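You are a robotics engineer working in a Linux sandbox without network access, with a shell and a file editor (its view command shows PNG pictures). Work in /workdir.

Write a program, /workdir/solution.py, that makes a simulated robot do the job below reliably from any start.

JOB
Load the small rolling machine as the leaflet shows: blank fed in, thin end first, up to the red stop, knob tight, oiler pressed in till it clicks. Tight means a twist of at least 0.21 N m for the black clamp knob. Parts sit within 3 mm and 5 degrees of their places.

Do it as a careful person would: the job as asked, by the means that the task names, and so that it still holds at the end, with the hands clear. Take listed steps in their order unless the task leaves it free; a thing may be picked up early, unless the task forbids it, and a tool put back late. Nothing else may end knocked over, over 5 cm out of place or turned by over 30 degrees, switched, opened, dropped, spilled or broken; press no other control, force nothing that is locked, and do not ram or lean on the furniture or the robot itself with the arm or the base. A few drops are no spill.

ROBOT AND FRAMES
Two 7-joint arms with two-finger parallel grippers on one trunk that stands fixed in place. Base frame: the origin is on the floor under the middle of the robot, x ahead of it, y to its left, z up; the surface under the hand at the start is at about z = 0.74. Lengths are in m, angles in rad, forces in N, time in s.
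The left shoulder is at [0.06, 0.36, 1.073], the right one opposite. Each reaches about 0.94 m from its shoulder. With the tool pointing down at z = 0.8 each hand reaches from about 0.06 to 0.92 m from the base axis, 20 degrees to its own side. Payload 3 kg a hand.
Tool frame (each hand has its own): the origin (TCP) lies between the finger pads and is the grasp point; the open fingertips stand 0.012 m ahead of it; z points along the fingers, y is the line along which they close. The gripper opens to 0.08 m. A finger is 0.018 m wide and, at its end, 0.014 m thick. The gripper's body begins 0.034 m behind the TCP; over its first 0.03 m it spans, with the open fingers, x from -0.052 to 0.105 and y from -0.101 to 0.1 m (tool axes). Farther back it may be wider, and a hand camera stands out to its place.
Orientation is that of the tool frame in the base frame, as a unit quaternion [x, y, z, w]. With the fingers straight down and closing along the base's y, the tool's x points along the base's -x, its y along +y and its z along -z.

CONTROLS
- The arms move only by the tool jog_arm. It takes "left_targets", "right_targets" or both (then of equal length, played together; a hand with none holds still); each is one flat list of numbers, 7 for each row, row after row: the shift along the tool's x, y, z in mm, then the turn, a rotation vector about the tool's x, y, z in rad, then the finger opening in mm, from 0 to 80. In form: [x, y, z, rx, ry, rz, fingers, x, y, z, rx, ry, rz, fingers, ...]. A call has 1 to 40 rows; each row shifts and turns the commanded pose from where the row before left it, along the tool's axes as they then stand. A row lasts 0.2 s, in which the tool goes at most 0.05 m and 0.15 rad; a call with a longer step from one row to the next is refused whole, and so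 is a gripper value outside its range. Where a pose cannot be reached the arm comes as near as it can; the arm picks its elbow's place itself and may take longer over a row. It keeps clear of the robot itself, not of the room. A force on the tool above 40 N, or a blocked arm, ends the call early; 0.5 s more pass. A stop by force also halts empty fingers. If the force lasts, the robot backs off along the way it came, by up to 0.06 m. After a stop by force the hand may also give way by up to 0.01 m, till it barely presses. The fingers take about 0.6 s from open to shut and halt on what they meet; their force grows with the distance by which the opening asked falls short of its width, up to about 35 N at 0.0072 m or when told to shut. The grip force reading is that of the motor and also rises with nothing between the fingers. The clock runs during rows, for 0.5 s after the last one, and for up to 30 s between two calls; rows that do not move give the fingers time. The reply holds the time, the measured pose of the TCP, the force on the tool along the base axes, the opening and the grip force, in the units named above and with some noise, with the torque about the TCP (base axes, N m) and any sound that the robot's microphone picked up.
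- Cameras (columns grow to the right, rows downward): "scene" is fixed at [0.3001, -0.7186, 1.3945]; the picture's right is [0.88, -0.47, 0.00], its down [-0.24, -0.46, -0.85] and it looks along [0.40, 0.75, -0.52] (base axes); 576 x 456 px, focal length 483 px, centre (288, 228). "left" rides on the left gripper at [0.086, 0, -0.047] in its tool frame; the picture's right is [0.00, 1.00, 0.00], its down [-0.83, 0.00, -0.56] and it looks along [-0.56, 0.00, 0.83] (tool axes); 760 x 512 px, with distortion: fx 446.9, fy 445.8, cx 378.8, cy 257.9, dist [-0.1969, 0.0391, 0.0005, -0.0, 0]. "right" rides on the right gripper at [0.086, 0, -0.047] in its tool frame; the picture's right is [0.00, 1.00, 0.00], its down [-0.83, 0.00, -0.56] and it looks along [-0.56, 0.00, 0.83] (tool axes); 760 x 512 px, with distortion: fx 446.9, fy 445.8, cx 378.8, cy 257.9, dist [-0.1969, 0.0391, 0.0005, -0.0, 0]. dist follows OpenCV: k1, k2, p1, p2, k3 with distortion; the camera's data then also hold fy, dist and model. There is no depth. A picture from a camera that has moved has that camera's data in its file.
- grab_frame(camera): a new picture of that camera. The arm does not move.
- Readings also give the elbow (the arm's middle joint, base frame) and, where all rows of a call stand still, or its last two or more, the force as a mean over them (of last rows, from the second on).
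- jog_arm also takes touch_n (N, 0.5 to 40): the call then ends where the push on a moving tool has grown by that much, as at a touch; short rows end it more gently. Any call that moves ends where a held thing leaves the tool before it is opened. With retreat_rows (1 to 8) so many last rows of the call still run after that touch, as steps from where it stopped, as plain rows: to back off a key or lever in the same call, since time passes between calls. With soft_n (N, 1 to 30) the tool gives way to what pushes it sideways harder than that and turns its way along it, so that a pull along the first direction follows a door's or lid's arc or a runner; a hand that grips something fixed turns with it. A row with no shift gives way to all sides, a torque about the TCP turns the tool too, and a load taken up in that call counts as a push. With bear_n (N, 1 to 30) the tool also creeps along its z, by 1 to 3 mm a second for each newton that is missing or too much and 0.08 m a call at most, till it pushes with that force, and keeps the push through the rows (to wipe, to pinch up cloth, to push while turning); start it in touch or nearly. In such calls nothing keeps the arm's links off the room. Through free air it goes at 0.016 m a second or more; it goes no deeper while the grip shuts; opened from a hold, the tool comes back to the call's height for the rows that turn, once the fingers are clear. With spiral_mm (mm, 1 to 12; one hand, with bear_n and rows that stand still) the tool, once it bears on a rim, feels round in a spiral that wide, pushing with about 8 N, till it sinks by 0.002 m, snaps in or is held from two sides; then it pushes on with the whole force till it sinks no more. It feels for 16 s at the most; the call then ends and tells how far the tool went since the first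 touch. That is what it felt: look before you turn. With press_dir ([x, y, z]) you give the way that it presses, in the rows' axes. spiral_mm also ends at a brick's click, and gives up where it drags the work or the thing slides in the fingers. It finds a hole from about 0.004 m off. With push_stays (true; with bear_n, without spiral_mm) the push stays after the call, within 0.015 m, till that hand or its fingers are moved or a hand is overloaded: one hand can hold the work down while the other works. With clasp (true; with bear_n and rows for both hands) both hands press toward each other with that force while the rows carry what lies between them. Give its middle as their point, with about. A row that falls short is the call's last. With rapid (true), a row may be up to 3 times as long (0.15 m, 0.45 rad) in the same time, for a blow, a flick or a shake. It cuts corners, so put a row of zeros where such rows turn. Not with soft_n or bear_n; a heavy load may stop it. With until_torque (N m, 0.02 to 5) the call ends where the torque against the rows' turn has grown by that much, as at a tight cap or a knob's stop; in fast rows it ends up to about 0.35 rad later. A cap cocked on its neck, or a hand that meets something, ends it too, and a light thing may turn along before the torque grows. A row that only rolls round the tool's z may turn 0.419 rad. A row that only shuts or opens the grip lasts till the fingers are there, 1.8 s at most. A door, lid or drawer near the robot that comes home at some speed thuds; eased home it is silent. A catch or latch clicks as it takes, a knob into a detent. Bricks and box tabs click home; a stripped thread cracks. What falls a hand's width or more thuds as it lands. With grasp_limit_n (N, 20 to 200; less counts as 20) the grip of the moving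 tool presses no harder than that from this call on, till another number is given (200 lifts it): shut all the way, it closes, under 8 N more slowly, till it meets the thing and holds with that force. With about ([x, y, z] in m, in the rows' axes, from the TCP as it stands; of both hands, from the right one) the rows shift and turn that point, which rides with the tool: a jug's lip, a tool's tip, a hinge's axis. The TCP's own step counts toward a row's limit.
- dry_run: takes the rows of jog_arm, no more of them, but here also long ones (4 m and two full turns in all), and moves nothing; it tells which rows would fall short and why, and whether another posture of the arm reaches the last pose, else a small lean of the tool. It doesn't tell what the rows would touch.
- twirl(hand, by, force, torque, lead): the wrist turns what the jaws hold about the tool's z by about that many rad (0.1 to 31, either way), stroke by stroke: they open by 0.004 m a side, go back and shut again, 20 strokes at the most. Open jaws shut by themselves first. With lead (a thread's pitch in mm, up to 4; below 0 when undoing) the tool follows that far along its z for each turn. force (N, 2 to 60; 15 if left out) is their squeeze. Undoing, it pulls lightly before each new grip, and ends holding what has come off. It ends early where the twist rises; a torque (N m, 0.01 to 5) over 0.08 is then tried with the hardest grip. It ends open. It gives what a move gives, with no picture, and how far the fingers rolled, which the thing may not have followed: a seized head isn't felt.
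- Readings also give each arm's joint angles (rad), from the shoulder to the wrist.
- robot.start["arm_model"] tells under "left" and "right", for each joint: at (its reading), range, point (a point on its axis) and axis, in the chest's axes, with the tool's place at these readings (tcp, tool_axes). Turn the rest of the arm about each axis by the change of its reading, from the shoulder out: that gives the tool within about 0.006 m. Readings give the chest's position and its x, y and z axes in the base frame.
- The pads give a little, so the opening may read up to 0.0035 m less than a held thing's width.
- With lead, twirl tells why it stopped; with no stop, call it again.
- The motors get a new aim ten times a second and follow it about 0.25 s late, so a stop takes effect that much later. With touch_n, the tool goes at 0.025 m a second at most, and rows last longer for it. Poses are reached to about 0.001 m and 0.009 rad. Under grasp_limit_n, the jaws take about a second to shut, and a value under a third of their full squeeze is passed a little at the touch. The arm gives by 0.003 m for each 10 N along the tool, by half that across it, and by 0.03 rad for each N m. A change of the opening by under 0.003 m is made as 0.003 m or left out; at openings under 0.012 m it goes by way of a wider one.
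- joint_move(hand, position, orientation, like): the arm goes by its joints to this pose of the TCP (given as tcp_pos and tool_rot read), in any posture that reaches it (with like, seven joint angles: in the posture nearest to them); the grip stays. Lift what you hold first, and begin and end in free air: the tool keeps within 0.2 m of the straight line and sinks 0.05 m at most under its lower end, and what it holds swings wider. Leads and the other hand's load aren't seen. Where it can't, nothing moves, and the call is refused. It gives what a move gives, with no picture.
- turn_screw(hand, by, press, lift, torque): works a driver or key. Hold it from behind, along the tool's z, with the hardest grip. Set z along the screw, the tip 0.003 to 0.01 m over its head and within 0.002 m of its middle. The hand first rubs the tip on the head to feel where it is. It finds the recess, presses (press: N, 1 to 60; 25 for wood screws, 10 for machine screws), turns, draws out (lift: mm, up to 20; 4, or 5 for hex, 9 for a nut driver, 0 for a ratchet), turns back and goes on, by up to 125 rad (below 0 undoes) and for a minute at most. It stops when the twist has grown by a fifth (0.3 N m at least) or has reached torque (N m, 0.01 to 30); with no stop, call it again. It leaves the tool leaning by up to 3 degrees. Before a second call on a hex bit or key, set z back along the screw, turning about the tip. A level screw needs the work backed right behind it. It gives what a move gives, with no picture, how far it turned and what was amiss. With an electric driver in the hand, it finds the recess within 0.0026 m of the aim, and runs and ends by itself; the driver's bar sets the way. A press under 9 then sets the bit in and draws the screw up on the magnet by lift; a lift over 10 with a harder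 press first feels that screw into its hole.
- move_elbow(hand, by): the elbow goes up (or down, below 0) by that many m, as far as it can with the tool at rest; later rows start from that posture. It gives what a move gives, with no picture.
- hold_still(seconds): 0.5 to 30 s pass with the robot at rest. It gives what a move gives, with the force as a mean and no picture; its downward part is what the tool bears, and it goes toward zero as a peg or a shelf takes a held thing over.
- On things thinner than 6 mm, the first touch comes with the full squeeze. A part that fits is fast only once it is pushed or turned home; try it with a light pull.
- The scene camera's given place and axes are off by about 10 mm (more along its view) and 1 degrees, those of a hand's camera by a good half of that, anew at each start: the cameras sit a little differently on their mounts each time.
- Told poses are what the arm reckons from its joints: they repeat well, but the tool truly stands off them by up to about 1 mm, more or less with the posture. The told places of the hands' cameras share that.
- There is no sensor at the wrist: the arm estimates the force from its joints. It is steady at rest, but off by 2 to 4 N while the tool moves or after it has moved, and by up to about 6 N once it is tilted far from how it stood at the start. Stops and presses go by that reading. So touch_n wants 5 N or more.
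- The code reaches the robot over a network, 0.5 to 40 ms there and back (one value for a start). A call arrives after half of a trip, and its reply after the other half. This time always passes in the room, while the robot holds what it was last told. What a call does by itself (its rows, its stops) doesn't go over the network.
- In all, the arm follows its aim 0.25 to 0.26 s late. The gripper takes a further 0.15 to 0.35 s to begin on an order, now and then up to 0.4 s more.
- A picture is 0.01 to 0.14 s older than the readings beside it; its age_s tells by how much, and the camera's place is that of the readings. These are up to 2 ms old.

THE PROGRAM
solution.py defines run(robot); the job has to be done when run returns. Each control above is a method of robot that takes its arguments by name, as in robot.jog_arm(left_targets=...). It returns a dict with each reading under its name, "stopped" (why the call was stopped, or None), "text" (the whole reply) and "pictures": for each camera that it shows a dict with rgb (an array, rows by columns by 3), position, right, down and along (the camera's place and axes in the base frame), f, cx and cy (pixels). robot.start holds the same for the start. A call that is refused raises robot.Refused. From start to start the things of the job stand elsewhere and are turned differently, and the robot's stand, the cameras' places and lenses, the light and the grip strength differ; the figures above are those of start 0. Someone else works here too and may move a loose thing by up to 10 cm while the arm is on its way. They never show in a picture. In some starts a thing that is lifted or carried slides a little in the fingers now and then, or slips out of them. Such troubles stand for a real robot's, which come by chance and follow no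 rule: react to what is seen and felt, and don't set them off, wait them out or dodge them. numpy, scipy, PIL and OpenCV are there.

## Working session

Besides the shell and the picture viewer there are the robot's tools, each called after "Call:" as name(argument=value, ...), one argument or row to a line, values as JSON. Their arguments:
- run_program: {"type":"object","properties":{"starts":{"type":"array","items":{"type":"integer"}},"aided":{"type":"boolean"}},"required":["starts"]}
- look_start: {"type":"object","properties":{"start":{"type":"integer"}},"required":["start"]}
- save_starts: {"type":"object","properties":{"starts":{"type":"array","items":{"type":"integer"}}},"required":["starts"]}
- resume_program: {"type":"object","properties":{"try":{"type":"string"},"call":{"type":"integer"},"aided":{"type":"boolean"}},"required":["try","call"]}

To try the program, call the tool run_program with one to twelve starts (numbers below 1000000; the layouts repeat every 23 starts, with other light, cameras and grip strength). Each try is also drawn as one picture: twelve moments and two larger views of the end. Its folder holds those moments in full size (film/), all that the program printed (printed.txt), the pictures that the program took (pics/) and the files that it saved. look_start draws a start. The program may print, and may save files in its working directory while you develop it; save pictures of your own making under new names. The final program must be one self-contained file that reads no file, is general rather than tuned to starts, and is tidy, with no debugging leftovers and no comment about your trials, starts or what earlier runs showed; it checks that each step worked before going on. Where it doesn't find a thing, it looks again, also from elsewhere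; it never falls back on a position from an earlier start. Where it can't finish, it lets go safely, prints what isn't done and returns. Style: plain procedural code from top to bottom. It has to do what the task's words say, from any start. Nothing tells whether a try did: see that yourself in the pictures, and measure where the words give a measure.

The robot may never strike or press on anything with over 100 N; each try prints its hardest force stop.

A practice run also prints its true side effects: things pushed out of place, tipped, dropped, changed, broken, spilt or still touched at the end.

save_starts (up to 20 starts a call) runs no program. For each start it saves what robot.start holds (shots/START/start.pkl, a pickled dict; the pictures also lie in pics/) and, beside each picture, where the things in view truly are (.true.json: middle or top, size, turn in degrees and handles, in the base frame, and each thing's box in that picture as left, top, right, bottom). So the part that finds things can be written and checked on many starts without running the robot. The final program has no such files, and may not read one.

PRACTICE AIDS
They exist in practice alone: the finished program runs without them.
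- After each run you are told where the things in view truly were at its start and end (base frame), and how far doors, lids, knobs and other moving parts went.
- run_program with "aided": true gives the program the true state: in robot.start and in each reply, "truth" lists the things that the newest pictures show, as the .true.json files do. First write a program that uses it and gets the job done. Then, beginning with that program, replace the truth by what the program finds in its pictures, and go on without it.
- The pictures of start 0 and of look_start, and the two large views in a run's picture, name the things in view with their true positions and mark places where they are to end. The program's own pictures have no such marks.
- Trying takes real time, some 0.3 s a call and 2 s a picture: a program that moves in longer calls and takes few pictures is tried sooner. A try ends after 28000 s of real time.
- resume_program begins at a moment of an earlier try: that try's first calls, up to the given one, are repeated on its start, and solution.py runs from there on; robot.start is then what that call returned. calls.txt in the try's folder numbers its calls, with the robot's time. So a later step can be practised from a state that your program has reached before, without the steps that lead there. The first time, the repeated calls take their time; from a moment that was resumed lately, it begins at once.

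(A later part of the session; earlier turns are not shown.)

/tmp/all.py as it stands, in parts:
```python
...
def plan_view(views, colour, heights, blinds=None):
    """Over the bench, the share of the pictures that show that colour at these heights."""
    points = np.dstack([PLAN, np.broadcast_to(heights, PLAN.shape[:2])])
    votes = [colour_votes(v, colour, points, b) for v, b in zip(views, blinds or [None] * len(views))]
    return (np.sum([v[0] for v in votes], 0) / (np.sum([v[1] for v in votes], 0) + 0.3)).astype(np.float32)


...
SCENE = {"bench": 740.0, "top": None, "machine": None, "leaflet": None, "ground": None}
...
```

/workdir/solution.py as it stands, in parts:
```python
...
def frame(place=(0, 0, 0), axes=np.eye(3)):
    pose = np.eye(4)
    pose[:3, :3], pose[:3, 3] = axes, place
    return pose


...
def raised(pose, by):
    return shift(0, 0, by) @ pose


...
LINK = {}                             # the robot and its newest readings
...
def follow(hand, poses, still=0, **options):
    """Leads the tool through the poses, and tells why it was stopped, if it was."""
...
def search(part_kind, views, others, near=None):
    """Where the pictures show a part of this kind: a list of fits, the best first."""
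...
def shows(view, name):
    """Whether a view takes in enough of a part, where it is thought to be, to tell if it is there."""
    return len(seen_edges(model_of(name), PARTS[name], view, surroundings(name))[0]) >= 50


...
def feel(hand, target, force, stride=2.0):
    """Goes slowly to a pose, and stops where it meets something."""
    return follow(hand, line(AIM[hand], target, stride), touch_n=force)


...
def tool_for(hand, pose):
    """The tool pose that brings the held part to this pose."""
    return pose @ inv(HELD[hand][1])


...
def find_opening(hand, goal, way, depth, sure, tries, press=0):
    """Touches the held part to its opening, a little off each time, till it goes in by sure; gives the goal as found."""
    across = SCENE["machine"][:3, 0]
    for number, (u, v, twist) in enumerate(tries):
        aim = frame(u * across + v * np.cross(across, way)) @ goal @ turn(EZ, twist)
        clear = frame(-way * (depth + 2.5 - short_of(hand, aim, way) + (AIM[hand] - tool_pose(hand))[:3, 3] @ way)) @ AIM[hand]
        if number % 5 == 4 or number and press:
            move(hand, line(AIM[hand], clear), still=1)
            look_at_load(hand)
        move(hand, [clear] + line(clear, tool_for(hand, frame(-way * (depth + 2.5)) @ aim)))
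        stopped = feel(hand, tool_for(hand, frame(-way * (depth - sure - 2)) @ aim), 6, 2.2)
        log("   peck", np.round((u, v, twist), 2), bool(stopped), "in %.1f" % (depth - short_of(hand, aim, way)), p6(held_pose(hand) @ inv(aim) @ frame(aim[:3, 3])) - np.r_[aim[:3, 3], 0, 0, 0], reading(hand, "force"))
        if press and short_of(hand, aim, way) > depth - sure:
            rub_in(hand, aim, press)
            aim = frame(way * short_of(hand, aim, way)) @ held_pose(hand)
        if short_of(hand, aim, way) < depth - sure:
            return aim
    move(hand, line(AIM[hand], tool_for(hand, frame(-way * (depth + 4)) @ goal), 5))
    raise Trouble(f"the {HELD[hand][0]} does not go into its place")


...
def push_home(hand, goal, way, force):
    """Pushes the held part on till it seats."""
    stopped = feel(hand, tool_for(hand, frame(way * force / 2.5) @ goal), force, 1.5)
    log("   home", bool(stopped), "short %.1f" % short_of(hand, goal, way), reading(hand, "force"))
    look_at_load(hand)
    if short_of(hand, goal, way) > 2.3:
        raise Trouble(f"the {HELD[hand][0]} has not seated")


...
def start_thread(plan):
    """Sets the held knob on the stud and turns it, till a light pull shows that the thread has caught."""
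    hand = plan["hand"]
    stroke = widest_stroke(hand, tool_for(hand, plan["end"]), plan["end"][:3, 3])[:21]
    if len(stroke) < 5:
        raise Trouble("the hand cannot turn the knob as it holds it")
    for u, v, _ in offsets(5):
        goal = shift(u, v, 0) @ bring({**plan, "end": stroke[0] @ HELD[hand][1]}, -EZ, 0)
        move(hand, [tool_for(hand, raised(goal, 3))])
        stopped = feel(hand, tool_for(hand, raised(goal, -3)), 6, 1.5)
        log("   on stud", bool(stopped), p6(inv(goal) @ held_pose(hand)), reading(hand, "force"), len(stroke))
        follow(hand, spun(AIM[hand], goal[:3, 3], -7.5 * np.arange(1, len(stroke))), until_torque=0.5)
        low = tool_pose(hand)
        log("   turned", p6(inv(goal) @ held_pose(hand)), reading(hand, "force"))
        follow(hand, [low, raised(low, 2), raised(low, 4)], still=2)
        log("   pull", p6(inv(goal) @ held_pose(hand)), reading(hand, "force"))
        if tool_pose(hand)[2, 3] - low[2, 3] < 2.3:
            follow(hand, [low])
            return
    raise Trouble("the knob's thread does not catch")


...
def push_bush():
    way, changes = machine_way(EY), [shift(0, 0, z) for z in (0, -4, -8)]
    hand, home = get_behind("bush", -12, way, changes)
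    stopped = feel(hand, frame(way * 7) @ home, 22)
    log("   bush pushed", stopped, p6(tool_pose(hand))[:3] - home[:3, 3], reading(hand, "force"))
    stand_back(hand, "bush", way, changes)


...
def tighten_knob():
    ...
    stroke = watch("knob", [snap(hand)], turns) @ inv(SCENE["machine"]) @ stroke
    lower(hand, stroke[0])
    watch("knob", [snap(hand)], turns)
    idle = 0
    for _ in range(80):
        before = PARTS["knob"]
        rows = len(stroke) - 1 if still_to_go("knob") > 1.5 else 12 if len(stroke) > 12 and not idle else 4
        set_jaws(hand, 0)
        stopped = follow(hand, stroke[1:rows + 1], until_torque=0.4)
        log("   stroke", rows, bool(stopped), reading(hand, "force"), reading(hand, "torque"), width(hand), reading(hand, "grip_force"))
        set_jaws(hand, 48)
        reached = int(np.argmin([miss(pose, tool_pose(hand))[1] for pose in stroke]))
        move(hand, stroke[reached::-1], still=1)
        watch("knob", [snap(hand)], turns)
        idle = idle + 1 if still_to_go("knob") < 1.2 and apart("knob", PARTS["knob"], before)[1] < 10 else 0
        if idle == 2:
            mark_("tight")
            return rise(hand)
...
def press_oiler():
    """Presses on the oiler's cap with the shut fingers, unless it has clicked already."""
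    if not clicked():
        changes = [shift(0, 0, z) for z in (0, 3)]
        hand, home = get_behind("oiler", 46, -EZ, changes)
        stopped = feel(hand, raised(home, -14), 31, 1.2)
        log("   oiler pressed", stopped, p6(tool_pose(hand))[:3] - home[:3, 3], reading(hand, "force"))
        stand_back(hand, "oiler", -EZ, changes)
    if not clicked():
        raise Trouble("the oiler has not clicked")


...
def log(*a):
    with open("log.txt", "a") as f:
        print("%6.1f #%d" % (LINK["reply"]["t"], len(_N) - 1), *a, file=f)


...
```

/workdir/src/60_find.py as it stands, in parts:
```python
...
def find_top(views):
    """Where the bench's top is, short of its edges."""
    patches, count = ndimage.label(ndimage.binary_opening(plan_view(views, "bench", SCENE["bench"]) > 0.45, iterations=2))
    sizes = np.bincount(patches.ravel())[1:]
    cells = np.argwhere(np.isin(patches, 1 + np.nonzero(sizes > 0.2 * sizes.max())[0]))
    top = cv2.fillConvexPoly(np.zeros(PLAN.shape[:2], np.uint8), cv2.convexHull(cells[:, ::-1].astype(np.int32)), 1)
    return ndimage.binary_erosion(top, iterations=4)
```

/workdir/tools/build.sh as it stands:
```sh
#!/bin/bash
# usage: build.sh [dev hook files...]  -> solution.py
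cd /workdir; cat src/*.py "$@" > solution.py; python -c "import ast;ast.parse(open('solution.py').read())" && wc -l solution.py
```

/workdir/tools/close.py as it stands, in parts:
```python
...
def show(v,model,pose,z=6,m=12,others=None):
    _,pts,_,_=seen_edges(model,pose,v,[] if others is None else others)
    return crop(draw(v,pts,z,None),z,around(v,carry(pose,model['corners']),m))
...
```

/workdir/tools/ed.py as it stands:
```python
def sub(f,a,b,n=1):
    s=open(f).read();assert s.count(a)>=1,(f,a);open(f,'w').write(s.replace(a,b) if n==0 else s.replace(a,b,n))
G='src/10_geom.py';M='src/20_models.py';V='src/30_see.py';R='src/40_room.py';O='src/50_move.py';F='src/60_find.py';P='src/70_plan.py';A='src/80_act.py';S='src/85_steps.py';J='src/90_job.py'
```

```bash
cd /workdir; cat /tmp/tb.txt; tools/lg 064_start115 "===== guard" 170 | head -120
```

```text
062_start101 [ 0.4 -0.3  0.1] [0.88 0.84] [-5.  1.  5.] [-2.  2.  7.]  69s
062_start102 [ 0.2 -0.6 -0.2] [0.86 0.81] [-1. -1. -6.] [-2. -1. -3.]  oiler(1.4|89) 69s
062_start103 [ 0.3 -0.4  0.4] [0.86 0.85] [ 0. -2.  2.] [-2.  1.  8.]  70s
062_start104 [-0.4  0.1 -0.8] [0.85 0.84] [ -1.   2. -13.] [ 2.  2. -9.]  69s
062_start105 [-0.1  0.2  0.6] [0.86 0.85] [ 2. -2.  3.] [1. 0. 6.]  72s
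062_start106 [-0.3  0.4 -0.6] [0.85 0.85] [-2.  4.  1.] [ 0. -1. 16.]  bush(1.0|29) 67s
062_start107 [-0.2  0.2 -0.7] [0.82 0.86] [-1.  0.  9.] [ 7. -4. -3.]  71s
062_start108 [ 0.8  0.3 -0. ] [0.86 0.85] [ 0.  2. -4.] [ 4. -2.  0.]  oiler(0.7|90) 62s
063_start110 [ 0.3 -0.4  0.1] [0.82 0.77] [-2.  2.  2.] [-1.  5. 16.]  47s
063_start111 [-0.3  0.1 -0.5] [0.86 0.83] [3. 3. 6.] [-1. -2. -9.]  43s
063_start112 [-0.1  0.1 -0.6] [0.87 0.85] [ 2. -4. -3.] [-4. -1. -8.]  36s
063_start113 [0.6 0.5 0.3] [0.86 0.83] [ 0. -0. -0.] [5. 2. 1.]  oiler(1.0|90) 54s
063_start114 [ 0.1  0.1 -0.3] [0.87 0.84] [-10.  -2.   4.] [-4. -0.  8.]  50s
 911.7 #474 ===== guard call 474
 932.0 #483 find guard 0.70 495 [621.73 -214.4 768.72 74.93 -59.61 -59.63]
 932.0 #483 chain 2 51
 932.0 #483 plan guard via None guard None direct inf detour 32.6
 960.3 #485 again guard 0.69 [622.19 -214.02 768.33 74.98 -59.53 -59.55] [0.68 0.11]
 962.6 #487 again guard 0.77 [622.24 -213.92 768.31 74.97 -59.54 -59.56] [0.12 0.02]
 967.4 #490 down None [-0.1 -0.79 -0.56 0.01 -0.13 0.34] [-1. -2.6 -0.8]
 968.7 #491 grip 23.2 24 27.2 [0.3 -2.6 -1.]
 968.7 #492 in hand guard False 0.70 [-0.21 -0. -0.08 -0.04 -0.01 -0.44]
 971.8 #495 in hand guard True 0.93 [0.01 -0.05 0.01 -0.02 0.01 -0.01]
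 975.5 #497 in hand guard True 0.87 [-0. 0.03 0.01 0.02 0. 0.03]
 975.5 #497 machine [-0.12 1.01 0.59] [0. -0. 0.]
 975.5 #497 off [23.5 0.18]
 978.7 #501 in hand guard True 0.81 [-0.02 -0. 0.01 -0.01 0. 0.02]
 978.7 #501 machine [-0.04 0.95 0.39] [0. -0. -0.]
 978.7 #501 off [1.02 0.2]
 987.2 #507 again guard 0.67 [689.1 -366.98 768.66 29.83 -110.43 -110.23] [0.22 0.03]
 987.2 #507 chain 2 45
 987.2 #507 plan guard via None guard None direct inf detour 33.0
 999.6 #509 again guard 0.68 [689.09 -366.6 768.74 29.82 -110.44 -110.24] [0.4 0.01]
1001.8 #511 again guard 0.79 [689.27 -366.49 768.89 29.83 -110.42 -110.24] [0.25 0.02]
1006.8 #514 down None [0.13 0.15 0.06 0.12 0.44 0.17] [-2.2 -2.2 -1.3]
1008.1 #515 grip 23.2 24 26.4 [-2.5 -2.2 -1.4]
1008.1 #516 in hand guard False 0.80 [-0.2 -0.12 -0.13 -0.04 -0.01 -0.04]
1011.2 #519 in hand guard True 0.93 [0.09 -0. -0.05 0.02 0.01 0.03]
1013.0 #521 in hand guard True 0.93 [0.01 0.01 -0.01 0.02 0.01 0.02]
1013.0 #521 machine [0.13 0.8 0.48] [0. -0. -0.04]
1013.0 #521 off [23.31 0.23]
1016.2 #525 in hand guard True 0.96 [-0.07 0.01 0.05 -0.02 -0. -0.01]
1016.2 #525 machine [0.18 0.75 0.3] [0. -0. -0.04]
1016.2 #525 off [0.51 0.22]
1024.2 #531 again guard 0.79 [688.18 -365.63 768.77 29.8 -110.37 -110.56] [0.28 0.01]
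1024.2 #531 chain 1 1
1024.2 #531 plan guard via None guard None direct inf detour 18.7
1036.8 #534 again guard 0.74 [688.36 -366.47 768.33 30.02 -110.21 -110.39] [1.08 0.27]
1039.1 #536 again guard 0.55 [688.07 -366.29 768.88 29.88 -110.27 -110.42] [0.63 0.11]
1044.0 #539 down None [0.16 0.08 -0.6 -0.38 0.04 -0.05] [0.7 -2.4 -0.5]
1045.4 #540 grip 23.2 24 27.1 [-0.7 -0.8 -0.9]
1045.4 #541 in hand guard False 0.82 [-0.28 0. 0.53 0.43 -0.04 0.06]
1048.4 #544 in hand guard True 0.91 [-0.04 0.01 -0.01 -0.02 0.05 -0.]
1054.5 #546 in hand guard True 0.76 [0.02 0.01 -0.03 -0. 0.03 0.02]
1054.5 #546 machine [0. 0. 0.] [0. 0. 0.]
1054.5 #546 off [28.89 0.36]
1058.1 #550 in hand guard True 0.78 [-0.02 -0. 0.01 0.01 0.02 0.01]
1058.1 #550 machine [0. 0. 0.] [0. 0. 0.]
1058.1 #550 off [0.97 0.34]
1066.2 #556 again guard 0.76 [655.59 442.17 740.13 -0.06 -0.04 0.24] [1.22 0.02]
1066.2 #556 plan guard via None guard left direct 4.6 detour inf
1071.1 #558 again guard 0.77 [655.72 442.45 740.64 -0.04 -0.05 0.17] [0.59 0.07]
1074.9 #561 down None [-0. -0.54 0.34 -0.17 -0.22 -0.19] [0.5 -0.2 -0.7]
1076.2 #562 grip 23.599999999999998 24 27.1 [1.1 -0.9 0.1]
1076.2 #563 in hand guard False 0.84 [0.18 -0.01 -0.14 -0.03 0.1 0.16]
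1079.2 #566 in hand guard True 0.95 [0. 0.02 0.01 -0. -0.01 -0.01]
1083.0 #568 in hand guard True 0.87 [-0. -0.05 -0. -0.02 -0.02 0.02]
1083.0 #568 machine [0.18 -0.15 -0.31] [0.02 -0.01 -0.05]
1083.0 #568 off [85.09 0.35]
1088.7 #572 in hand guard True 0.87 [0.02 -0.02 -0.01 -0.01 -0.01 -0.01]
1088.7 #572 machine [0.22 -0.31 -0.06] [0.04 -0.02 -0.07]
1088.7 #572 off [0.82 0.37]
1091.2 #574 tip 0 [1.89 -0.85 0.76 -0.27 -0.39 0.39] [-1.8 -1.3 3.4]
1092.3 #576 in hand guard True 0.79 [-0.25 0.11 0.93 0.04 -0.21 4.7]
1095.1 #578 tip -1 [1.11 -0.42 -2.88 0.05 -0.35 -0.2] [1.4 -1.1 -3.]
1097.3 #579 level [0.11 -2.87 10.52 0.23 -0.11 0.01] [1.5 -1.7 -1.5]
1098.4 #580 righted [0.4 -2.95 10.11 -0.05 0.08 0.01] [4.5 -2.8 3.9]
1099.5 #582 in hand guard True 0.84 [0.11 -0.11 -0.18 -0.04 1.28 0.32]
1102.6 #584 tip 1 [1.19 0.06 0.34 -0.11 -0.08 0.28] [0.1 1. 0.4]
1103.7 #586 in hand guard True 0.85 [-0.03 0.03 0. 0.08 -0.04 0.08]
1106.0 #588 tip -2 [1.05 0.31 0.42 -0.09 -0.09 0.2] [1.4 -3.1 2.3]
1107.2 #590 in hand guard True 0.82 [0.02 -0.01 -0.02 0.02 -0.03 0.01]
1109.7 #592 tip 2 [0.81 -0.05 0.37 -0.12 -0.08 0.19] [0.6 0.2 0.7]
1110.9 #594 in hand guard True 0.85 [-0.01 0.01 0.01 0.04 -0.02 0.03]
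1113.0 #596 tip -0.5 [0.6 -0.27 -2.82 -0.05 -0.11 0.16] [0.2 -2.5 -0.6]
1115.2 #597 level [-0.01 -3.76 9.8 -0.19 0.04 0.29] [0.2 -4. -1.4]
1116.4 #598 righted [-0.26 -2.53 5.6 -0.41 -0.08 0.29] [0.3 -3.2 -1.5]
1118.3 #599 home False short 0.3 [0.7 -0.7 4.2]
1118.3 #600 in hand guard True 0.79 [0.19 -0.18 -0.11 -0.24 0.19 0.18]
1118.3 #600 left at [-0.26 0.02 0.4 -0.15 -0.25 0.12] [0.7 -0.7 4.2]
1124.1 #605 watch guard 0.80 [-0.58 0.19 -0.1 0. -0.1 0.02]
1124.1 #605 ===== finish guard call 605
1160.3 #623 inspect front rest 0.76 [0.5 0.4]
1160.3 #623 inspect rear rest 0.76 [0.5 0.1]
1160.3 #623 inspect stop 0.46 [2.8 1.6]
1160.3 #623 inspect bush 0.60 [0.5 1.2]
1160.3 #623 inspect blank 0.65 [1.1 0.1]
1160.3 #623 inspect pusher 0.77 [0.6 0.2]
1160.3 #623 inspect knob 0.65 [0.4 16.3]
1160.3 #623 inspect oiler 0.50 [0.7 0.3]
1160.3 #623 inspect guard 0.71 [1.1 0.1]
```

View /workdir/runs/064_start115/film.png

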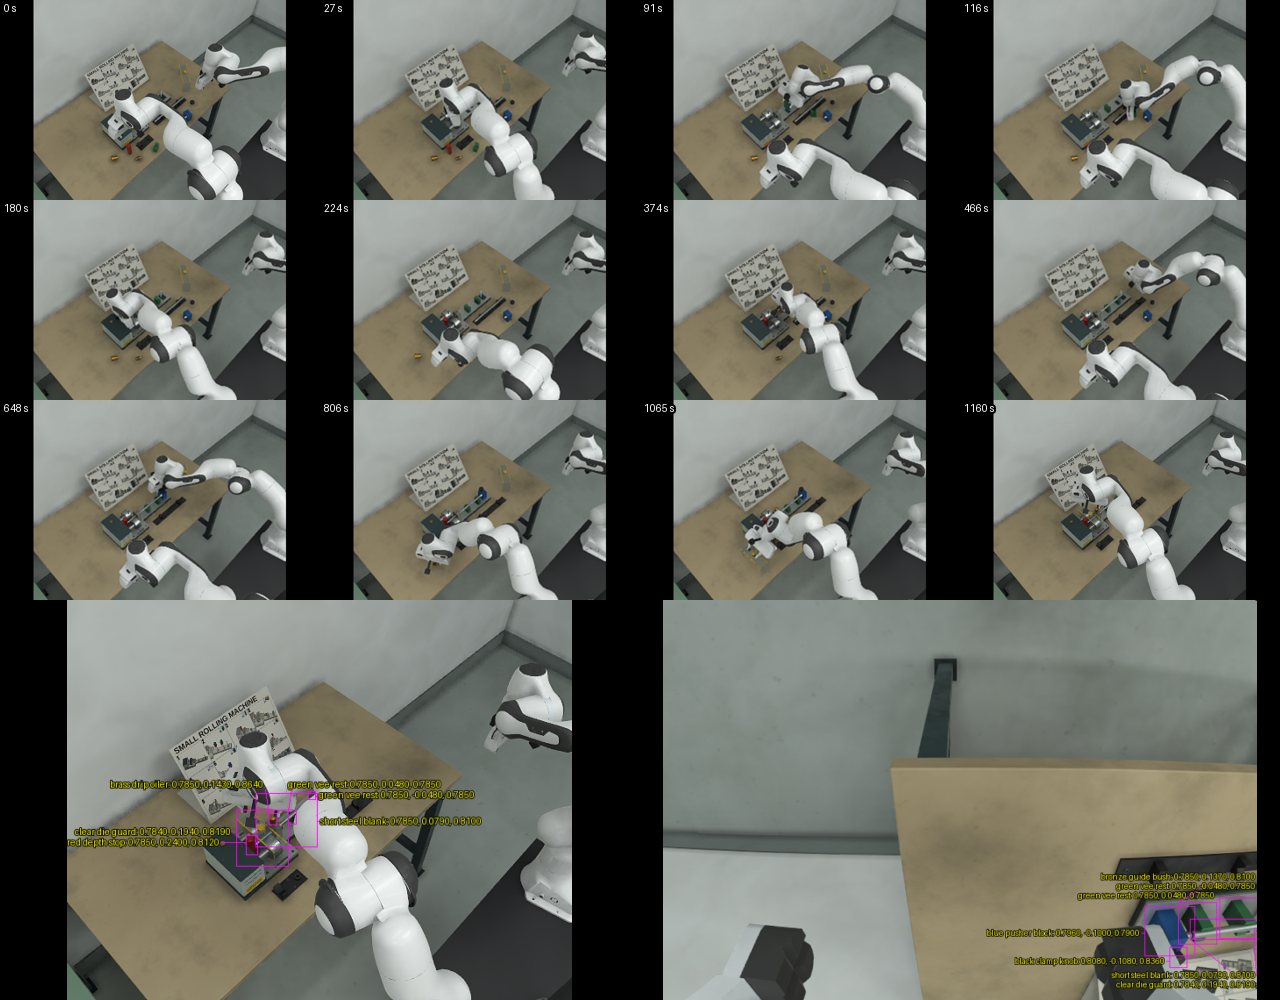

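```bash
cd /workdir && cat /tmp/tb.txt | tail -3; for d in runs/05[6-9]_start* runs/06[23]_start*; do echo -n "${d#runs/} "; grep -E " tip |righted" $d/log.txt | sed -E 's/.* tip (-?[0-9.]+) \[ *([^]]*)\].*/T\1(\2)/; s/.*righted \[ *([^ ]+) +([^ ]+) +([^ ]+).*/R\3/' | awk '{ if ($0 ~ /^T/) printf "%s %s %s) ", $1,$2,$3; else printf "%s ", $0 }' | cut -c1-200; echo; done
```

```text
063_start113 [0.6 0.5 0.3] [0.86 0.83] [ 0. -0. -0.] [5. 2. 1.]  oiler(1.0|90) 54s
063_start114 [ 0.1  0.1 -0.3] [0.87 0.84] [-10.  -2.   4.] [-4. -0.  8.]  50s
063_start115 [ 0.5 -0.3  0.5] [0.88 0.83] [ 4. -3.  5.] [ 3. -0.  8.]  48s
056_start77 T0(0.06 0.92 -2.5) R5.71 

056_start78 T0(-0.01 -0.96 -3.37) R4.19 

056_start79 T0(0.38 0.87 -3.27) R4.83 

056_start80 T0(-0.4 -0.24 -3.52) R5.34 

056_start81 T0(0.9 -0.63 -2.54) R5. 

056_start82 T0(-0.33 -0.23 -3.56) R4.7 

056_start83 T0(0.75 -0.52 -3.21) R5.37 

056_start84 T0(0.09 0.46 -2.7) R5.26 

057_start78 
058_start85 T0(0.05 1.7 -3.11) R5.31 

058_start86 T0(-0.24 -0.85 -2.69) R5.12 

058_start87 T0(-0.08 0.49 1.01) T-1(-0.58 0.49 1.01) T1(-0.94 0.82 1.7) T-2(-1.48 0.95 1.55) T2(-0.94 1.1 1.72) T-0.5(-1.79 1.29 1.32) T0.5(-1.08 1.25 1.87) T-1.5(-1.53 1.3 1.85) T1.5(-1.23 1.3 1.85) T-3(-1.68 0.

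058_start88 T0(-0.26 0.33 -0.04) T-1(-0.23 0.08 0.23) T1(-0.67 0.15 -0.24) T-2(-0.02 0.28 0.26) T2(-0.56 0.06 0.41) T-0.5(0.36 -0.56 -3.23) R10.61 T0.5(-0.01 -0.39 -2.85) R10.31 T-1.5(1.32 0.5 0.84) T1.5(0.23 0.5

058_start89 
058_start90 
058_start91 T0(0.11 -1.21 -2.97) R5.01 

058_start92 T0(-0.15 -0.58 -3.23) R5.34 

059_start100 T0(-0.27 1.1 -3.66) R5. 

059_start93 T0(-0.49 1.16 -3.7) R5.16 

059_start94 T0(0.5 -0.18 -3.53) R4.17 

059_start95 T0(0.05 -0.56 -2.67) R5.43 

059_start96 T0(0.35 -1.16 -3.58) R4.28 

059_start97 T0(0.58 0.39 -3.46) R5.33 

059_start98 T0(-0.25 -0.24 -2.62) R5.1 

059_start99 
062_start101 T0(-0.78 -0.29 0.4) T-1(-1.37 -0.41 -2.77) R4.36 

062_start102 T0(0.19 -1.17 -2.89) R4.25 

062_start103 T0(0.05 -0.7 -3.16) R5.47 

062_start104 T0(0.95 -0.83 -3.46) R4.6 

062_start105 T0(-0.67 0.35 -2.53) R5.69 

062_start106 T0(0.83 0.99 -2.31) R5.44 

062_start107 T0(0.8 0.16 -3.05) R4.12 

062_start108 T0(0.35 0.51 -3.27) R4.38 

063_start109 T0(-0.79 1.2 0.96) T-1(-1. 0.46 0.84) T1(-1.26 0.2 0.75) T-2(-1.56 -0.1 0.72) T2(-0.86 0.2 0.75) T-0.5(-1.36 -0.14 0.83) T0.5(-1.78 0.03 0.32) T-1.5(-1.68 0.17 0.64) T1.5(-1.78 -0.06 0.92) T-3(-1.48 0

063_start110 T0(-0.36 1.69 -2.69) R5.15 

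063_start111 T0(1.01 0.64 -3.43) R3.74 

063_start112 T0(0.7 0.94 -3.35) R4.42 

063_start113 T0(-0.06 0.09 -2.61) R5.57 

063_start114 T0(-0.33 -0.78 -2.81) R5.02 

063_start115 
063_start116 T0(-0.07 -0.68 -3.3) R4.75 
```

```bash
cd /workdir && cat > /tmp/e3.py <<'E'
exec(open('tools/ed.py').read())
import re
sub(A,'''        stopped = feel(hand, tool_for(hand, frame(-way * (depth - sure - 2)) @ aim), 6, 2.2)
        log("   peck", np.round((u, v, twist), 2), bool(stopped),''','''        feel(hand, tool_for(hand, frame(-way * (depth - sure - 2)) @ aim), 6, 2.2)
        log("   peck", np.round((u, v, twist), 2), bool(LINK["reply"]["stopped"]),''')
sub(A,'''    stopped = feel(hand, tool_for(hand, frame(way * force / 2.5) @ goal), force, 1.5)
    log("   home", bool(stopped),''','''    feel(hand, tool_for(hand, frame(way * force / 2.5) @ goal), force, 1.5)
    log("   home", bool(LINK["reply"]["stopped"]),''')
sub(S,'''        stopped = feel(hand, tool_for(hand, raised(goal, -3)), 6, 1.5)
        log("   on stud", bool(stopped),''','''        feel(hand, tool_for(hand, raised(goal, -3)), 6, 1.5)
        log("   on stud", bool(LINK["reply"]["stopped"]),''')
sub(S,'''    stopped = feel(hand, frame(way * 7) @ home, 22)
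    log("   bush pushed", stopped,''','''    feel(hand, frame(way * 7) @ home, 22)
    log("   bush pushed", LINK["reply"]["stopped"],''')
sub(S,'''        stopped = follow(hand, stroke[1:rows + 1], until_torque=0.4)
        log("   stroke", rows, bool(stopped),''','''        follow(hand, stroke[1:rows + 1], until_torque=0.4)
        log("   stroke", rows, bool(LINK["reply"]["stopped"]),''')
sub(S,'''        stopped = feel(hand, raised(home, -14), 31, 1.2)
        log("   oiler pressed", stopped,''','''        feel(hand, raised(home, -14), 31, 1.2)
        log("   oiler pressed", LINK["reply"]["stopped"],''')
E
python /tmp/e3.py
cat > src/00_head.py <<'E'
"""Loads the small rolling machine as its leaflet shows.

The steps: two rests, the red stop, the bush, the blank (thin end first, up to the stop), the pusher,
the clamp knob (tight), the oiler (till it clicks) and the guard.

The hand cameras find the machine and the parts by their colours and by fitting models of them to edges.
Each part is taken with a grasp that also suits its place, by way of the bench if there is none, and is felt in.
A step that goes wrong raises Trouble, and is tried again from what the pictures then show.
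Lengths are in mm, forces in N, and poses are 4 x 4 matrices in the base frame.
"""
E
cat > tools/final.sh <<'E'
#!/bin/bash
cd /workdir; cat src/*.py | grep -vE '^\s*(log|mark_)\(' > solution.py
python - <<'P'
import ast,re
s=open('/workdir/solution.py').read();t=ast.parse(s)
assert not re.search(r'\b(p6|mark_)\(|[^.]\blog\(',s)
names=[n.id for n in ast.walk(t) if isinstance(n,ast.Name) and isinstance(n.ctx,ast.Load)]
for n in t.body:
    for x in ([n.name] if isinstance(n,(ast.FunctionDef,ast.ClassDef)) else [y.id for g in getattr(n,'targets',[]) for y in ast.walk(g) if isinstance(y,ast.Name) and isinstance(y.ctx,ast.Store)]):
        if x not in names and x!='run': print('unused global',x)
for f in ast.walk(t):
    if isinstance(f,ast.FunctionDef):
        used={n.id for n in ast.walk(f) if isinstance(n,ast.Name) and isinstance(n.ctx,ast.Load)}
        for x in {n.id for n in ast.walk(f) if isinstance(n,ast.Name) and isinstance(n.ctx,ast.Store)}|{a.arg for a in f.args.args}:
            if x not in used and x!='_': print('unused',f.name,x)
print(len(s.split('\n')),'lines; longest',max(map(len,s.split('\n'))))
P
E
chmod +x tools/final.sh; tools/final.sh; awk 'length>130' solution.py | wc -l; python -m pyflakes solution.py 2>&1 | head
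```

```text
unused find_top count
2472 lines; longest 136
10
python3.13: No module named pyflakes
```

```bash
cd /workdir && python - <<'E'
exec(open('tools/ed.py').read())
sub(F,'''    patches, count = ndimage.label(ndimage.binary_opening(plan_view(views, "bench", SCENE["bench"]) > 0.45, iterations=2))''','''    patches = ndimage.label(ndimage.binary_opening(plan_view(views, "bench", SCENE["bench"]) > 0.45, iterations=2))[0]''')
E
echo "0.7 2 all" > dev/torture.txt; tools/build.sh dev/hook_log.py dev/hook_t.py
```

```text
2615 solution.py
```

Call:
run_program(
  starts=[117,118,119,120],
)

```text
start 117: the program ran to its end; ended at 1699 s after 625 calls; force stops 0; side effects: none; picture: runs/065_start117/film.png
truly, at the start (base frame, m): green vee rest middle [0.61, 0.149, 0.769], turned -47.0 degrees; green vee rest middle [0.642, 0.072, 0.769], turned 26.0 degrees; red depth stop middle [0.621, 0.384, 0.796], turned -75.0 degrees; bronze guide bush middle [0.581, 0.234, 0.756], turned -99.0 degrees; short steel blank middle [0.685, -0.02, 0.766], turned -90.0 degrees; blue pusher block middle [0.597, -0.025, 0.774], turned 55.0 degrees; clear die guard middle [0.834, -0.305, 0.803], turned -6.0 degrees; black clamp knob middle [0.547, 0.102, 0.752], turned -96.0 degrees; brass drip oiler middle [0.556, 0.311, 0.752], turned -109.0 degrees
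truly, at the end (base frame, m): green vee rest middle [0.785, 0.099, 0.785], turned -90.0 degrees; green vee rest middle [0.785, 0.003, 0.785], turned 90.0 degrees; red depth stop middle [0.785, 0.288, 0.812], turned 1.0 degrees; bronze guide bush middle [0.785, 0.187, 0.81], turned -90.0 degrees; short steel blank middle [0.792, -0.06, 0.793], turned -83.0 degrees; blue pusher block middle [0.597, -0.025, 0.774], turned 55.0 degrees; clear die guard middle [0.834, -0.305, 0.803], turned -6.0 degrees; black clamp knob middle [0.547, 0.102, 0.752], turned -96.0 degrees; brass drip oiler middle [0.556, 0.311, 0.752], turned -109.0 degrees
front rest: the front rest has slipped out of the fingers
front rest: the front rest has slipped out of the fingers
stop: the stop has slipped out of the fingers
bush: the bush has slipped out of the fingers
bush: the bush has slipped out of the fingers
blank: the blank has slipped out of the fingers
blank: the blank lies otherwise than it seemed
blank: the fingers did not close on the blank as they should
blank: the blank is not to be seen
blank: the blank is no longer where it was
blank: the blank is not to be seen
blank: the blank is not where it was left
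blank: the blank is not to be seen
blank: the blank is not to be seen
blank: the blank is not to be seen
blank: the blank is not to be seen
blank: the blank is not to be seen
blank: the blank is not to be seen
blank: the blank is not to be seen
blank: the blank is not to be seen
Not done: blank, pusher, knob, oiler, guard.

start 118: the program ran to its end; ended at 1220 s after 370 calls; force stops 0; side effects: none; picture: runs/065_start118/film.png
truly, at the start (base frame, m): green vee rest middle [0.727, -0.443, 0.769], turned 23.0 degrees; green vee rest middle [0.884, -0.43, 0.769], turned 110.0 degrees; red depth stop middle [0.753, 0.047, 0.796], turned -83.0 degrees; bronze guide bush middle [0.611, -0.222, 0.756], turned -125.0 degrees; short steel blank middle [0.685, -0.42, 0.766], turned -90.0 degrees; blue pusher block middle [0.614, -0.383, 0.774], turned -176.0 degrees; clear die guard middle [0.804, -0.564, 0.803], turned -99.0 degrees; black clamp knob middle [0.663, -0.614, 0.752], turned -145.0 degrees; brass drip oiler middle [0.541, -0.233, 0.752], turned 0.0 degrees
truly, at the end (base frame, m): green vee rest middle [0.729, -0.252, 0.752], turned 90.0 degrees; green vee rest middle [0.785, -0.302, 0.785], turned -91.0 degrees; red depth stop middle [0.753, 0.047, 0.796], turned -83.0 degrees; bronze guide bush middle [0.611, -0.222, 0.756], turned -125.0 degrees; short steel blank middle [0.658, 0.095, 0.747], turned -90.0 degrees; blue pusher block middle [0.614, -0.383, 0.774], turned -176.0 degrees; clear die guard middle [0.804, -0.564, 0.803], turned -99.0 degrees; black clamp knob middle [0.663, -0.614, 0.752], turned -145.0 degrees; brass drip oiler middle [0.541, -0.233, 0.752], turned 0.0 degrees
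front rest: the front rest has slipped out of the fingers
front rest: the front rest has slipped out of the fingers
front rest: the front rest has slipped out of the fingers
rear rest: the blank has slipped out of the fingers
rear rest: the blank has slipped out of the fingers
rear rest: the rear rest has not got to its place
rear rest: the rear rest can neither be taken nor pushed
rear rest: the rear rest can neither be taken nor pushed
rear rest: the rear rest can neither be taken nor pushed
rear rest: the rear rest can neither be taken nor pushed
rear rest: the rear rest can neither be taken nor pushed
rear rest: the rear rest can neither be taken nor pushed
rear rest: the rear rest can neither be taken nor pushed
rear rest: the rear rest can neither be taken nor pushed
rear rest: the rear rest can neither be taken nor pushed
rear rest: the rear rest can neither be taken nor pushed
rear rest: the rear rest can neither be taken nor pushed
rear rest: the rear rest can neither be taken nor pushed
Not done: rear rest, stop, bush, blank, pusher, knob, oiler, guard.

start 119: the program ran to its end; ended at 1604 s after 661 calls; force stops 0; side effects: none; picture: runs/065_start119/film.png
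truly, at the start (base frame, m): green vee rest middle [0.615, 0.012, 0.769], turned 96.0 degrees; green vee rest middle [0.682, -0.006, 0.769], turned -17.0 degrees; red depth stop middle [0.622, 0.295, 0.796], turned -88.0 degrees; bronze guide bush middle [0.603, 0.124, 0.756], turned -5.0 degrees; short steel blank middle [0.735, -0.07, 0.766], turned -90.0 degrees; blue pusher block middle [0.608, -0.194, 0.774], turned 151.0 degrees; clear die guard middle [0.826, -0.313, 0.803], turned -70.0 degrees; black clamp knob middle [0.601, -0.108, 0.752], turned -6.0 degrees; brass drip oiler middle [0.673, 0.124, 0.752], turned -47.0 degrees
truly, at the end (base frame, m): green vee rest middle [0.835, 0.048, 0.785], turned 89.0 degrees; green vee rest middle [0.835, -0.047, 0.785], turned -90.0 degrees; red depth stop middle [0.835, 0.238, 0.812], turned 90.0 degrees; bronze guide bush middle [0.835, 0.137, 0.81], turned -90.0 degrees; short steel blank middle [0.821, -0.145, 0.786], turned -99.0 degrees; blue pusher block middle [0.608, -0.194, 0.774], turned 151.0 degrees; clear die guard middle [0.826, -0.313, 0.803], turned -70.0 degrees; black clamp knob middle [0.601, -0.108, 0.752], turned -6.0 degrees; brass drip oiler middle [0.673, 0.124, 0.752], turned -47.0 degrees
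front rest: the front rest has slipped out of the fingers
rear rest: the rear rest has slipped out of the fingers
rear rest: the rear rest has slipped out of the fingers
stop: the stop has slipped out of the fingers
stop: the stop has slipped out of the fingers
bush: the bush has slipped out of the fingers
bush: the bush has slipped out of the fingers
blank: the blank has slipped out of the fingers
blank: the blank has slid too far in the fingers
blank: the blank has slipped out of the fingers
blank: the blank lies otherwise than it seemed
blank: the fingers did not close on the blank as they should
blank: the blank is not to be seen
blank: the blank is not to be seen
blank: the blank is not to be seen
blank: the blank is not where it was left
blank: the blank lies otherwise than it seemed
blank: the blank is no longer where it was
blank: the blank is no longer where it was
blank: the blank is not to be seen
blank: the blank is not to be seen
blank: the blank is not to be seen
Not done: blank, pusher, knob, oiler, guard.

start 120: the program ran to its end; ended at 4797 s after 1513 calls; force stops 0; side effects: none; picture: runs/065_start120/film.png
truly, at the start (base frame, m): green vee rest middle [0.57, 0.213, 0.769], turned 169.0 degrees; green vee rest middle [0.616, 0.013, 0.769], turned 101.0 degrees; red depth stop middle [0.764, 0.469, 0.796], turned -123.0 degrees; bronze guide bush middle [0.578, 0.356, 0.756], turned 145.0 degrees; short steel blank middle [0.685, -0.02, 0.766], turned -90.0 degrees; blue pusher block middle [0.668, -0.23, 0.774], turned 98.0 degrees; clear die guard middle [0.815, -0.273, 0.803], turned 98.0 degrees; black clamp knob middle [0.87, -0.113, 0.752], turned -81.0 degrees; brass drip oiler middle [0.609, -0.151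, 0.752], turned -17.0 degrees
truly, at the end (base frame, m): green vee rest middle [0.785, 0.098, 0.785], turned 90.0 degrees; green vee rest middle [0.782, 0.003, 0.788], turned 90.0 degrees; red depth stop middle [0.785, 0.288, 0.812], turned -90.0 degrees; bronze guide bush middle [0.785, 0.187, 0.81], turned -90.0 degrees; short steel blank middle [0.786, 0.128, 0.81], turned -90.0 degrees; blue pusher block middle [0.621, 0.571, 0.765], turned -81.0 degrees; clear die guard middle [0.814, -0.273, 0.803], turned 98.0 degrees; black clamp knob middle [0.785, -0.364, 0.752], turned 58.0 degrees; brass drip oiler middle [0.609, -0.151, 0.752], turned -17.0 degrees
front rest: the front rest has slipped out of the fingers
front rest: the front rest has slipped out of the fingers
rear rest: the rear rest has slipped out of the fingers
rear rest: the rear rest has slipped out of the fingers
stop: the stop has slipped out of the fingers
stop: the stop has slipped out of the fingers
bush: the bush has slipped out of the fingers
blank: the blank has slipped out of the fingers
blank: the blank has slipped out of the fingers
blank: the blank is not yet home
pusher: the knob has slipped out of the fingers
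pusher: the pusher has slipped out of the fingers
pusher: the pusher has slipped out of the fingers
pusher: the fingers did not close on the pusher as they should
pusher: the pusher has not got to its place
pusher: the pusher has not got to its place
pusher: the pusher has not got to its place
pusher: the pusher has not got to its place
pusher: the pusher has not got to its place
pusher: the pusher has not got to its place
pusher: the pusher has not got to its place
pusher: the pusher has not got to its place
pusher: the pusher has not got to its place
pusher: the pusher has not got to its place
pusher: the pusher has not got to its place
Not done: pusher, knob, oiler, guard.
```

```bash
cd /workdir; tools/lg 065_start117 "===== blank" 170 | cut -c1-170 | head -120
```

```text
 501.4 #252 ===== blank call 252
 501.4 #252 plan blank via None blank right direct 8.5 detour inf
 515.4 #255 again blank 0.90 [685.24 -18.83 765.69 0.07 -127.25 -127.24] [1.1 0.04]
 515.4 #255 review pusher 0.88 [0.4 0.1]
 515.4 #255 review knob 0.55 [0.5 0.8]
 517.9 #257 again blank 0.88 [685.11 -19.26 765.96 0.06 -127.26 -127.25] [0.52 0.01]
 522.1 #260 down None [-0.03 0.02 0.19 -0.18 0.04 0.14] [-1. -0.5 3.7]
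 523.4 #261 grip 13.799999999999999 14 23.9 [-1.4 -0.7 4.]
 526.7 #264 in hand blank False 0.46 [0.92 1.03 2.11 0.14 5.7 0.1]
 529.7 #266 in hand blank True 0.46 [3.86 0.46 0.66 -1.13 1.59 -0.22]
 529.7 #266 machine [-0.55 -0. -0.35] [-0.02 0. -0.1]
 529.7 #266 off [28.27 1.89]
 532.7 #268 TORTURE drop blank [-0.59 -192.13 117.06]
 532.7 #268 TROUBLE the blank has slipped out of the fingers
 532.7 #268 ===== blank call 268
 547.0 #276 review pusher 0.77 [0.2 0.1]
 547.0 #276 review oiler 0.62 [0.6 0.8]
 547.0 #276 review knob 0.40 [0.1 0.2]
 547.0 #276 find blank 0.57 56 [507.85 53.11 746.77 90. 0.01 0.01]
 547.0 #276 chain 1 1
 547.0 #276 plan blank via None blank None direct inf detour 10.2
 585.5 #279 again blank 0.37 [502.28 50.62 746.78 90. 0.06 0.06] [6.1 0.06]
 585.5 #279 review pusher 0.90 [0.4 0.]
 585.5 #279 review knob 0.70 [0.6 0.3]
 588.6 #281 again blank 0.46 [501.73 48.86 746.71 90. 0.13 0.13] [1.85 0.1]
 588.6 #281 TROUBLE the blank lies otherwise than it seemed
 588.6 #281 ===== blank call 281
 591.0 #282 chain 1 1
 591.0 #282 plan blank via None blank None direct inf detour 10.5
 599.6 #284 again blank 0.37 [501.47 46.75 746.78 90. -0.01 -0.01] [2.13 0.18]
 599.6 #284 review pusher 0.91 [0.5 0.1]
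 599.6 #284 review knob 0.70 [0.6 0.3]
 602.5 #286 again blank 0.48 [500.14 46.6 746.74 90. -0.01 -0.01] [1.33 0.]
 606.7 #289 down None [0. 0.16 0.14 0.08 -0.08 -0.09] [0.6 0.3 0.9]
 608.0 #290 grip 0.0 14 17.3 [0.6 0.3 0.9]
 610.2 #292 TROUBLE the fingers did not close on the blank as they should
 610.2 #292 ===== blank call 292
 626.1 #301 review pusher 0.80 [0.3 0.1]
 626.1 #301 review oiler 0.56 [0.4 1.]
 626.1 #301 review knob 0.68 [0.4 0.2]
 626.1 #301 find blank 0.22 13 [786.35 99.38 812.41 -90.01 -1.66 1.68]
 697.4 #323 review pusher 0.69 [0.3 0.1]
 697.4 #323 review oiler 0.47 [0.6 0.1]
 697.4 #323 review knob 0.52 [0.7 0.1]
 697.4 #323 review guard 0.78 [0.5 0.1]
 697.4 #323 find blank 0.19 -15 [785.92 36.06 809.57 -90.04 0.51 -0.49]
 697.4 #323 TROUBLE the blank is not to be seen
 697.4 #323 ===== blank call 323
 739.4 #331 review pusher 0.80 [0.4 0.2]
 739.4 #331 review oiler 0.56 [0.4 1.]
 739.4 #331 review knob 0.68 [0.3 0.2]
 739.4 #331 find blank 1.00 111 [856.68 538.53 746.77 45.08 97.89 97.89]
 739.4 #331 chain 1 1
 739.4 #331 plan blank via None blank left direct 9.4 detour 11.6
 773.7 #332 UNWIND [2.56 -1.24 -2.24 0.83 -0.86 1.36 -2.39]
 785.4 #336 again blank 0.00 [856.68 538.53 746.77 45.08 97.89 97.89] [0. 0.]
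 785.4 #336 TROUBLE the blank is no longer where it was
 785.4 #336 ===== blank call 336
 801.1 #344 find blank 0.21 1 [784.12 79.32 809.59 -90.01 -0.78 0.8]
 865.0 #366 review pusher 0.77 [0.2 0.3]
 865.0 #366 review oiler 0.45 [0.5 0.3]
 865.0 #366 review knob 0.65 [0.4 0.1]
 865.0 #366 review guard 0.80 [0.5 0.]
 865.0 #366 find blank 0.22 35 [786.49 78.78 808.55 -90. -0.03 0.05]
 865.0 #366 TROUBLE the blank is not to be seen
 865.0 #366 ===== blank call 366
 908.3 #374 find blank 0.34 10 [784.7 112.34 809.72 -90.01 -0.72 0.74]
 908.3 #374 ===== finish blank call 374
 938.4 #377 watch blank 0.19 [-1.17 0.19 4.58 -0. -0.13 0.]
 938.4 #377 TROUBLE the blank is not where it was left
 938.4 #377 ===== blank call 377
 957.2 #386 review pusher 0.88 [0.1 0.]
 957.2 #386 review oiler 0.55 [0.3 0.1]
 957.2 #386 review knob 0.78 [0.2 0.3]
 957.2 #386 find blank 0.26 52 [786.42 -19.54 807.59 -90.02 0.98 -0.96]
1028.8 #408 review pusher 0.81 [0.2 0.1]
1028.8 #408 review oiler 0.54 [0.5 0.1]
1028.8 #408 review knob 0.59 [0.4 0.2]
1028.8 #408 find blank 0.20 -1 [785.23 58.28 808.84 -90.02 0.49 -0.47]
1028.8 #408 TROUBLE the blank is not to be seen
1028.8 #408 ===== blank call 408
1070.4 #416 review pusher 0.89 [0.2 0.]
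1070.4 #416 review oiler 0.57 [0.4 0.3]
1070.4 #416 review knob 0.78 [0.3 0.2]
1070.4 #416 find blank 0.28 69 [786.3 -19.56 807.36 -90.02 1.13 -1.11]
1103.9 #417 UNWIND [-2.5 0.94 2.32 2.62 -0.66 1.33 0.25]
1150.3 #441 review pusher 0.79 [0.2 0.1]
1150.3 #441 review knob 0.48 [0.4 0.2]
1150.3 #441 find blank 0.22 23 [785.94 58.31 808.11 -89.98 0.14 -0.11]
1150.3 #441 TROUBLE the blank is not to be seen
1150.3 #441 ===== blank call 441
1191.9 #449 review pusher 0.90 [0.2 0.]
1191.9 #449 review oiler 0.55 [0.5 0.]
1191.9 #449 review knob 0.79 [0.2 0.3]
1191.9 #449 find blank 0.26 51 [789.03 103.42 807.56 -89.99 1.08 -1.06]
1263.6 #471 review pusher 0.77 [0.2 0.1]
1263.6 #471 review oiler 0.51 [0.3 0.1]
1263.6 #471 review knob 0.53 [0.4 0.]
1263.6 #471 find blank 0.22 34 [784.09 57.33 811.62 -89.94 0.03 -0.01]
1263.6 #471 TROUBLE the blank is not to be seen
1263.6 #471 ===== blank call 471
1305.2 #479 review pusher 0.86 [0.1 0.]
1305.2 #479 review oiler 0.56 [0.2 0.1]
1305.2 #479 review knob 0.77 [0.3 0.3]
1305.2 #479 find blank 0.26 60 [786.38 -19.51 807.5 -90.02 1.08 -1.06]
1360.1 #501 review pusher 0.73 [0.3 0.]
1360.1 #501 review oiler 0.53 [0.5 0.3]
1360.1 #501 review knob 0.60 [0.6 0.1]
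1360.1 #501 review guard 0.78 [0.2 0.1]
1360.1 #501 find blank 0.18 -22 [783.58 37.06 811.84 -90. 0.32 -0.3]
1360.1 #501 TROUBLE the blank is not to be seen
1360.1 #501 ===== blank call 501
1387.1 #509 review pusher 0.90 [0.4 0.]
1387.1 #509 review oiler 0.52 [0.3 0.]
1387.1 #509 review knob 0.79 [0.3 0.3]
1387.1 #509 find blank 0.26 55 [788.6 83.4 807.32 -90. 1.08 -1.06]
1438.4 #531 review pusher 0.75 [0.6 0.1]
1438.4 #531 review oiler 0.50 [0.5 0.1]
1438.4 #531 review knob 0.62 [0.4 0.]
1438.4 #531 review guard 0.78 [0.5 0.]
```

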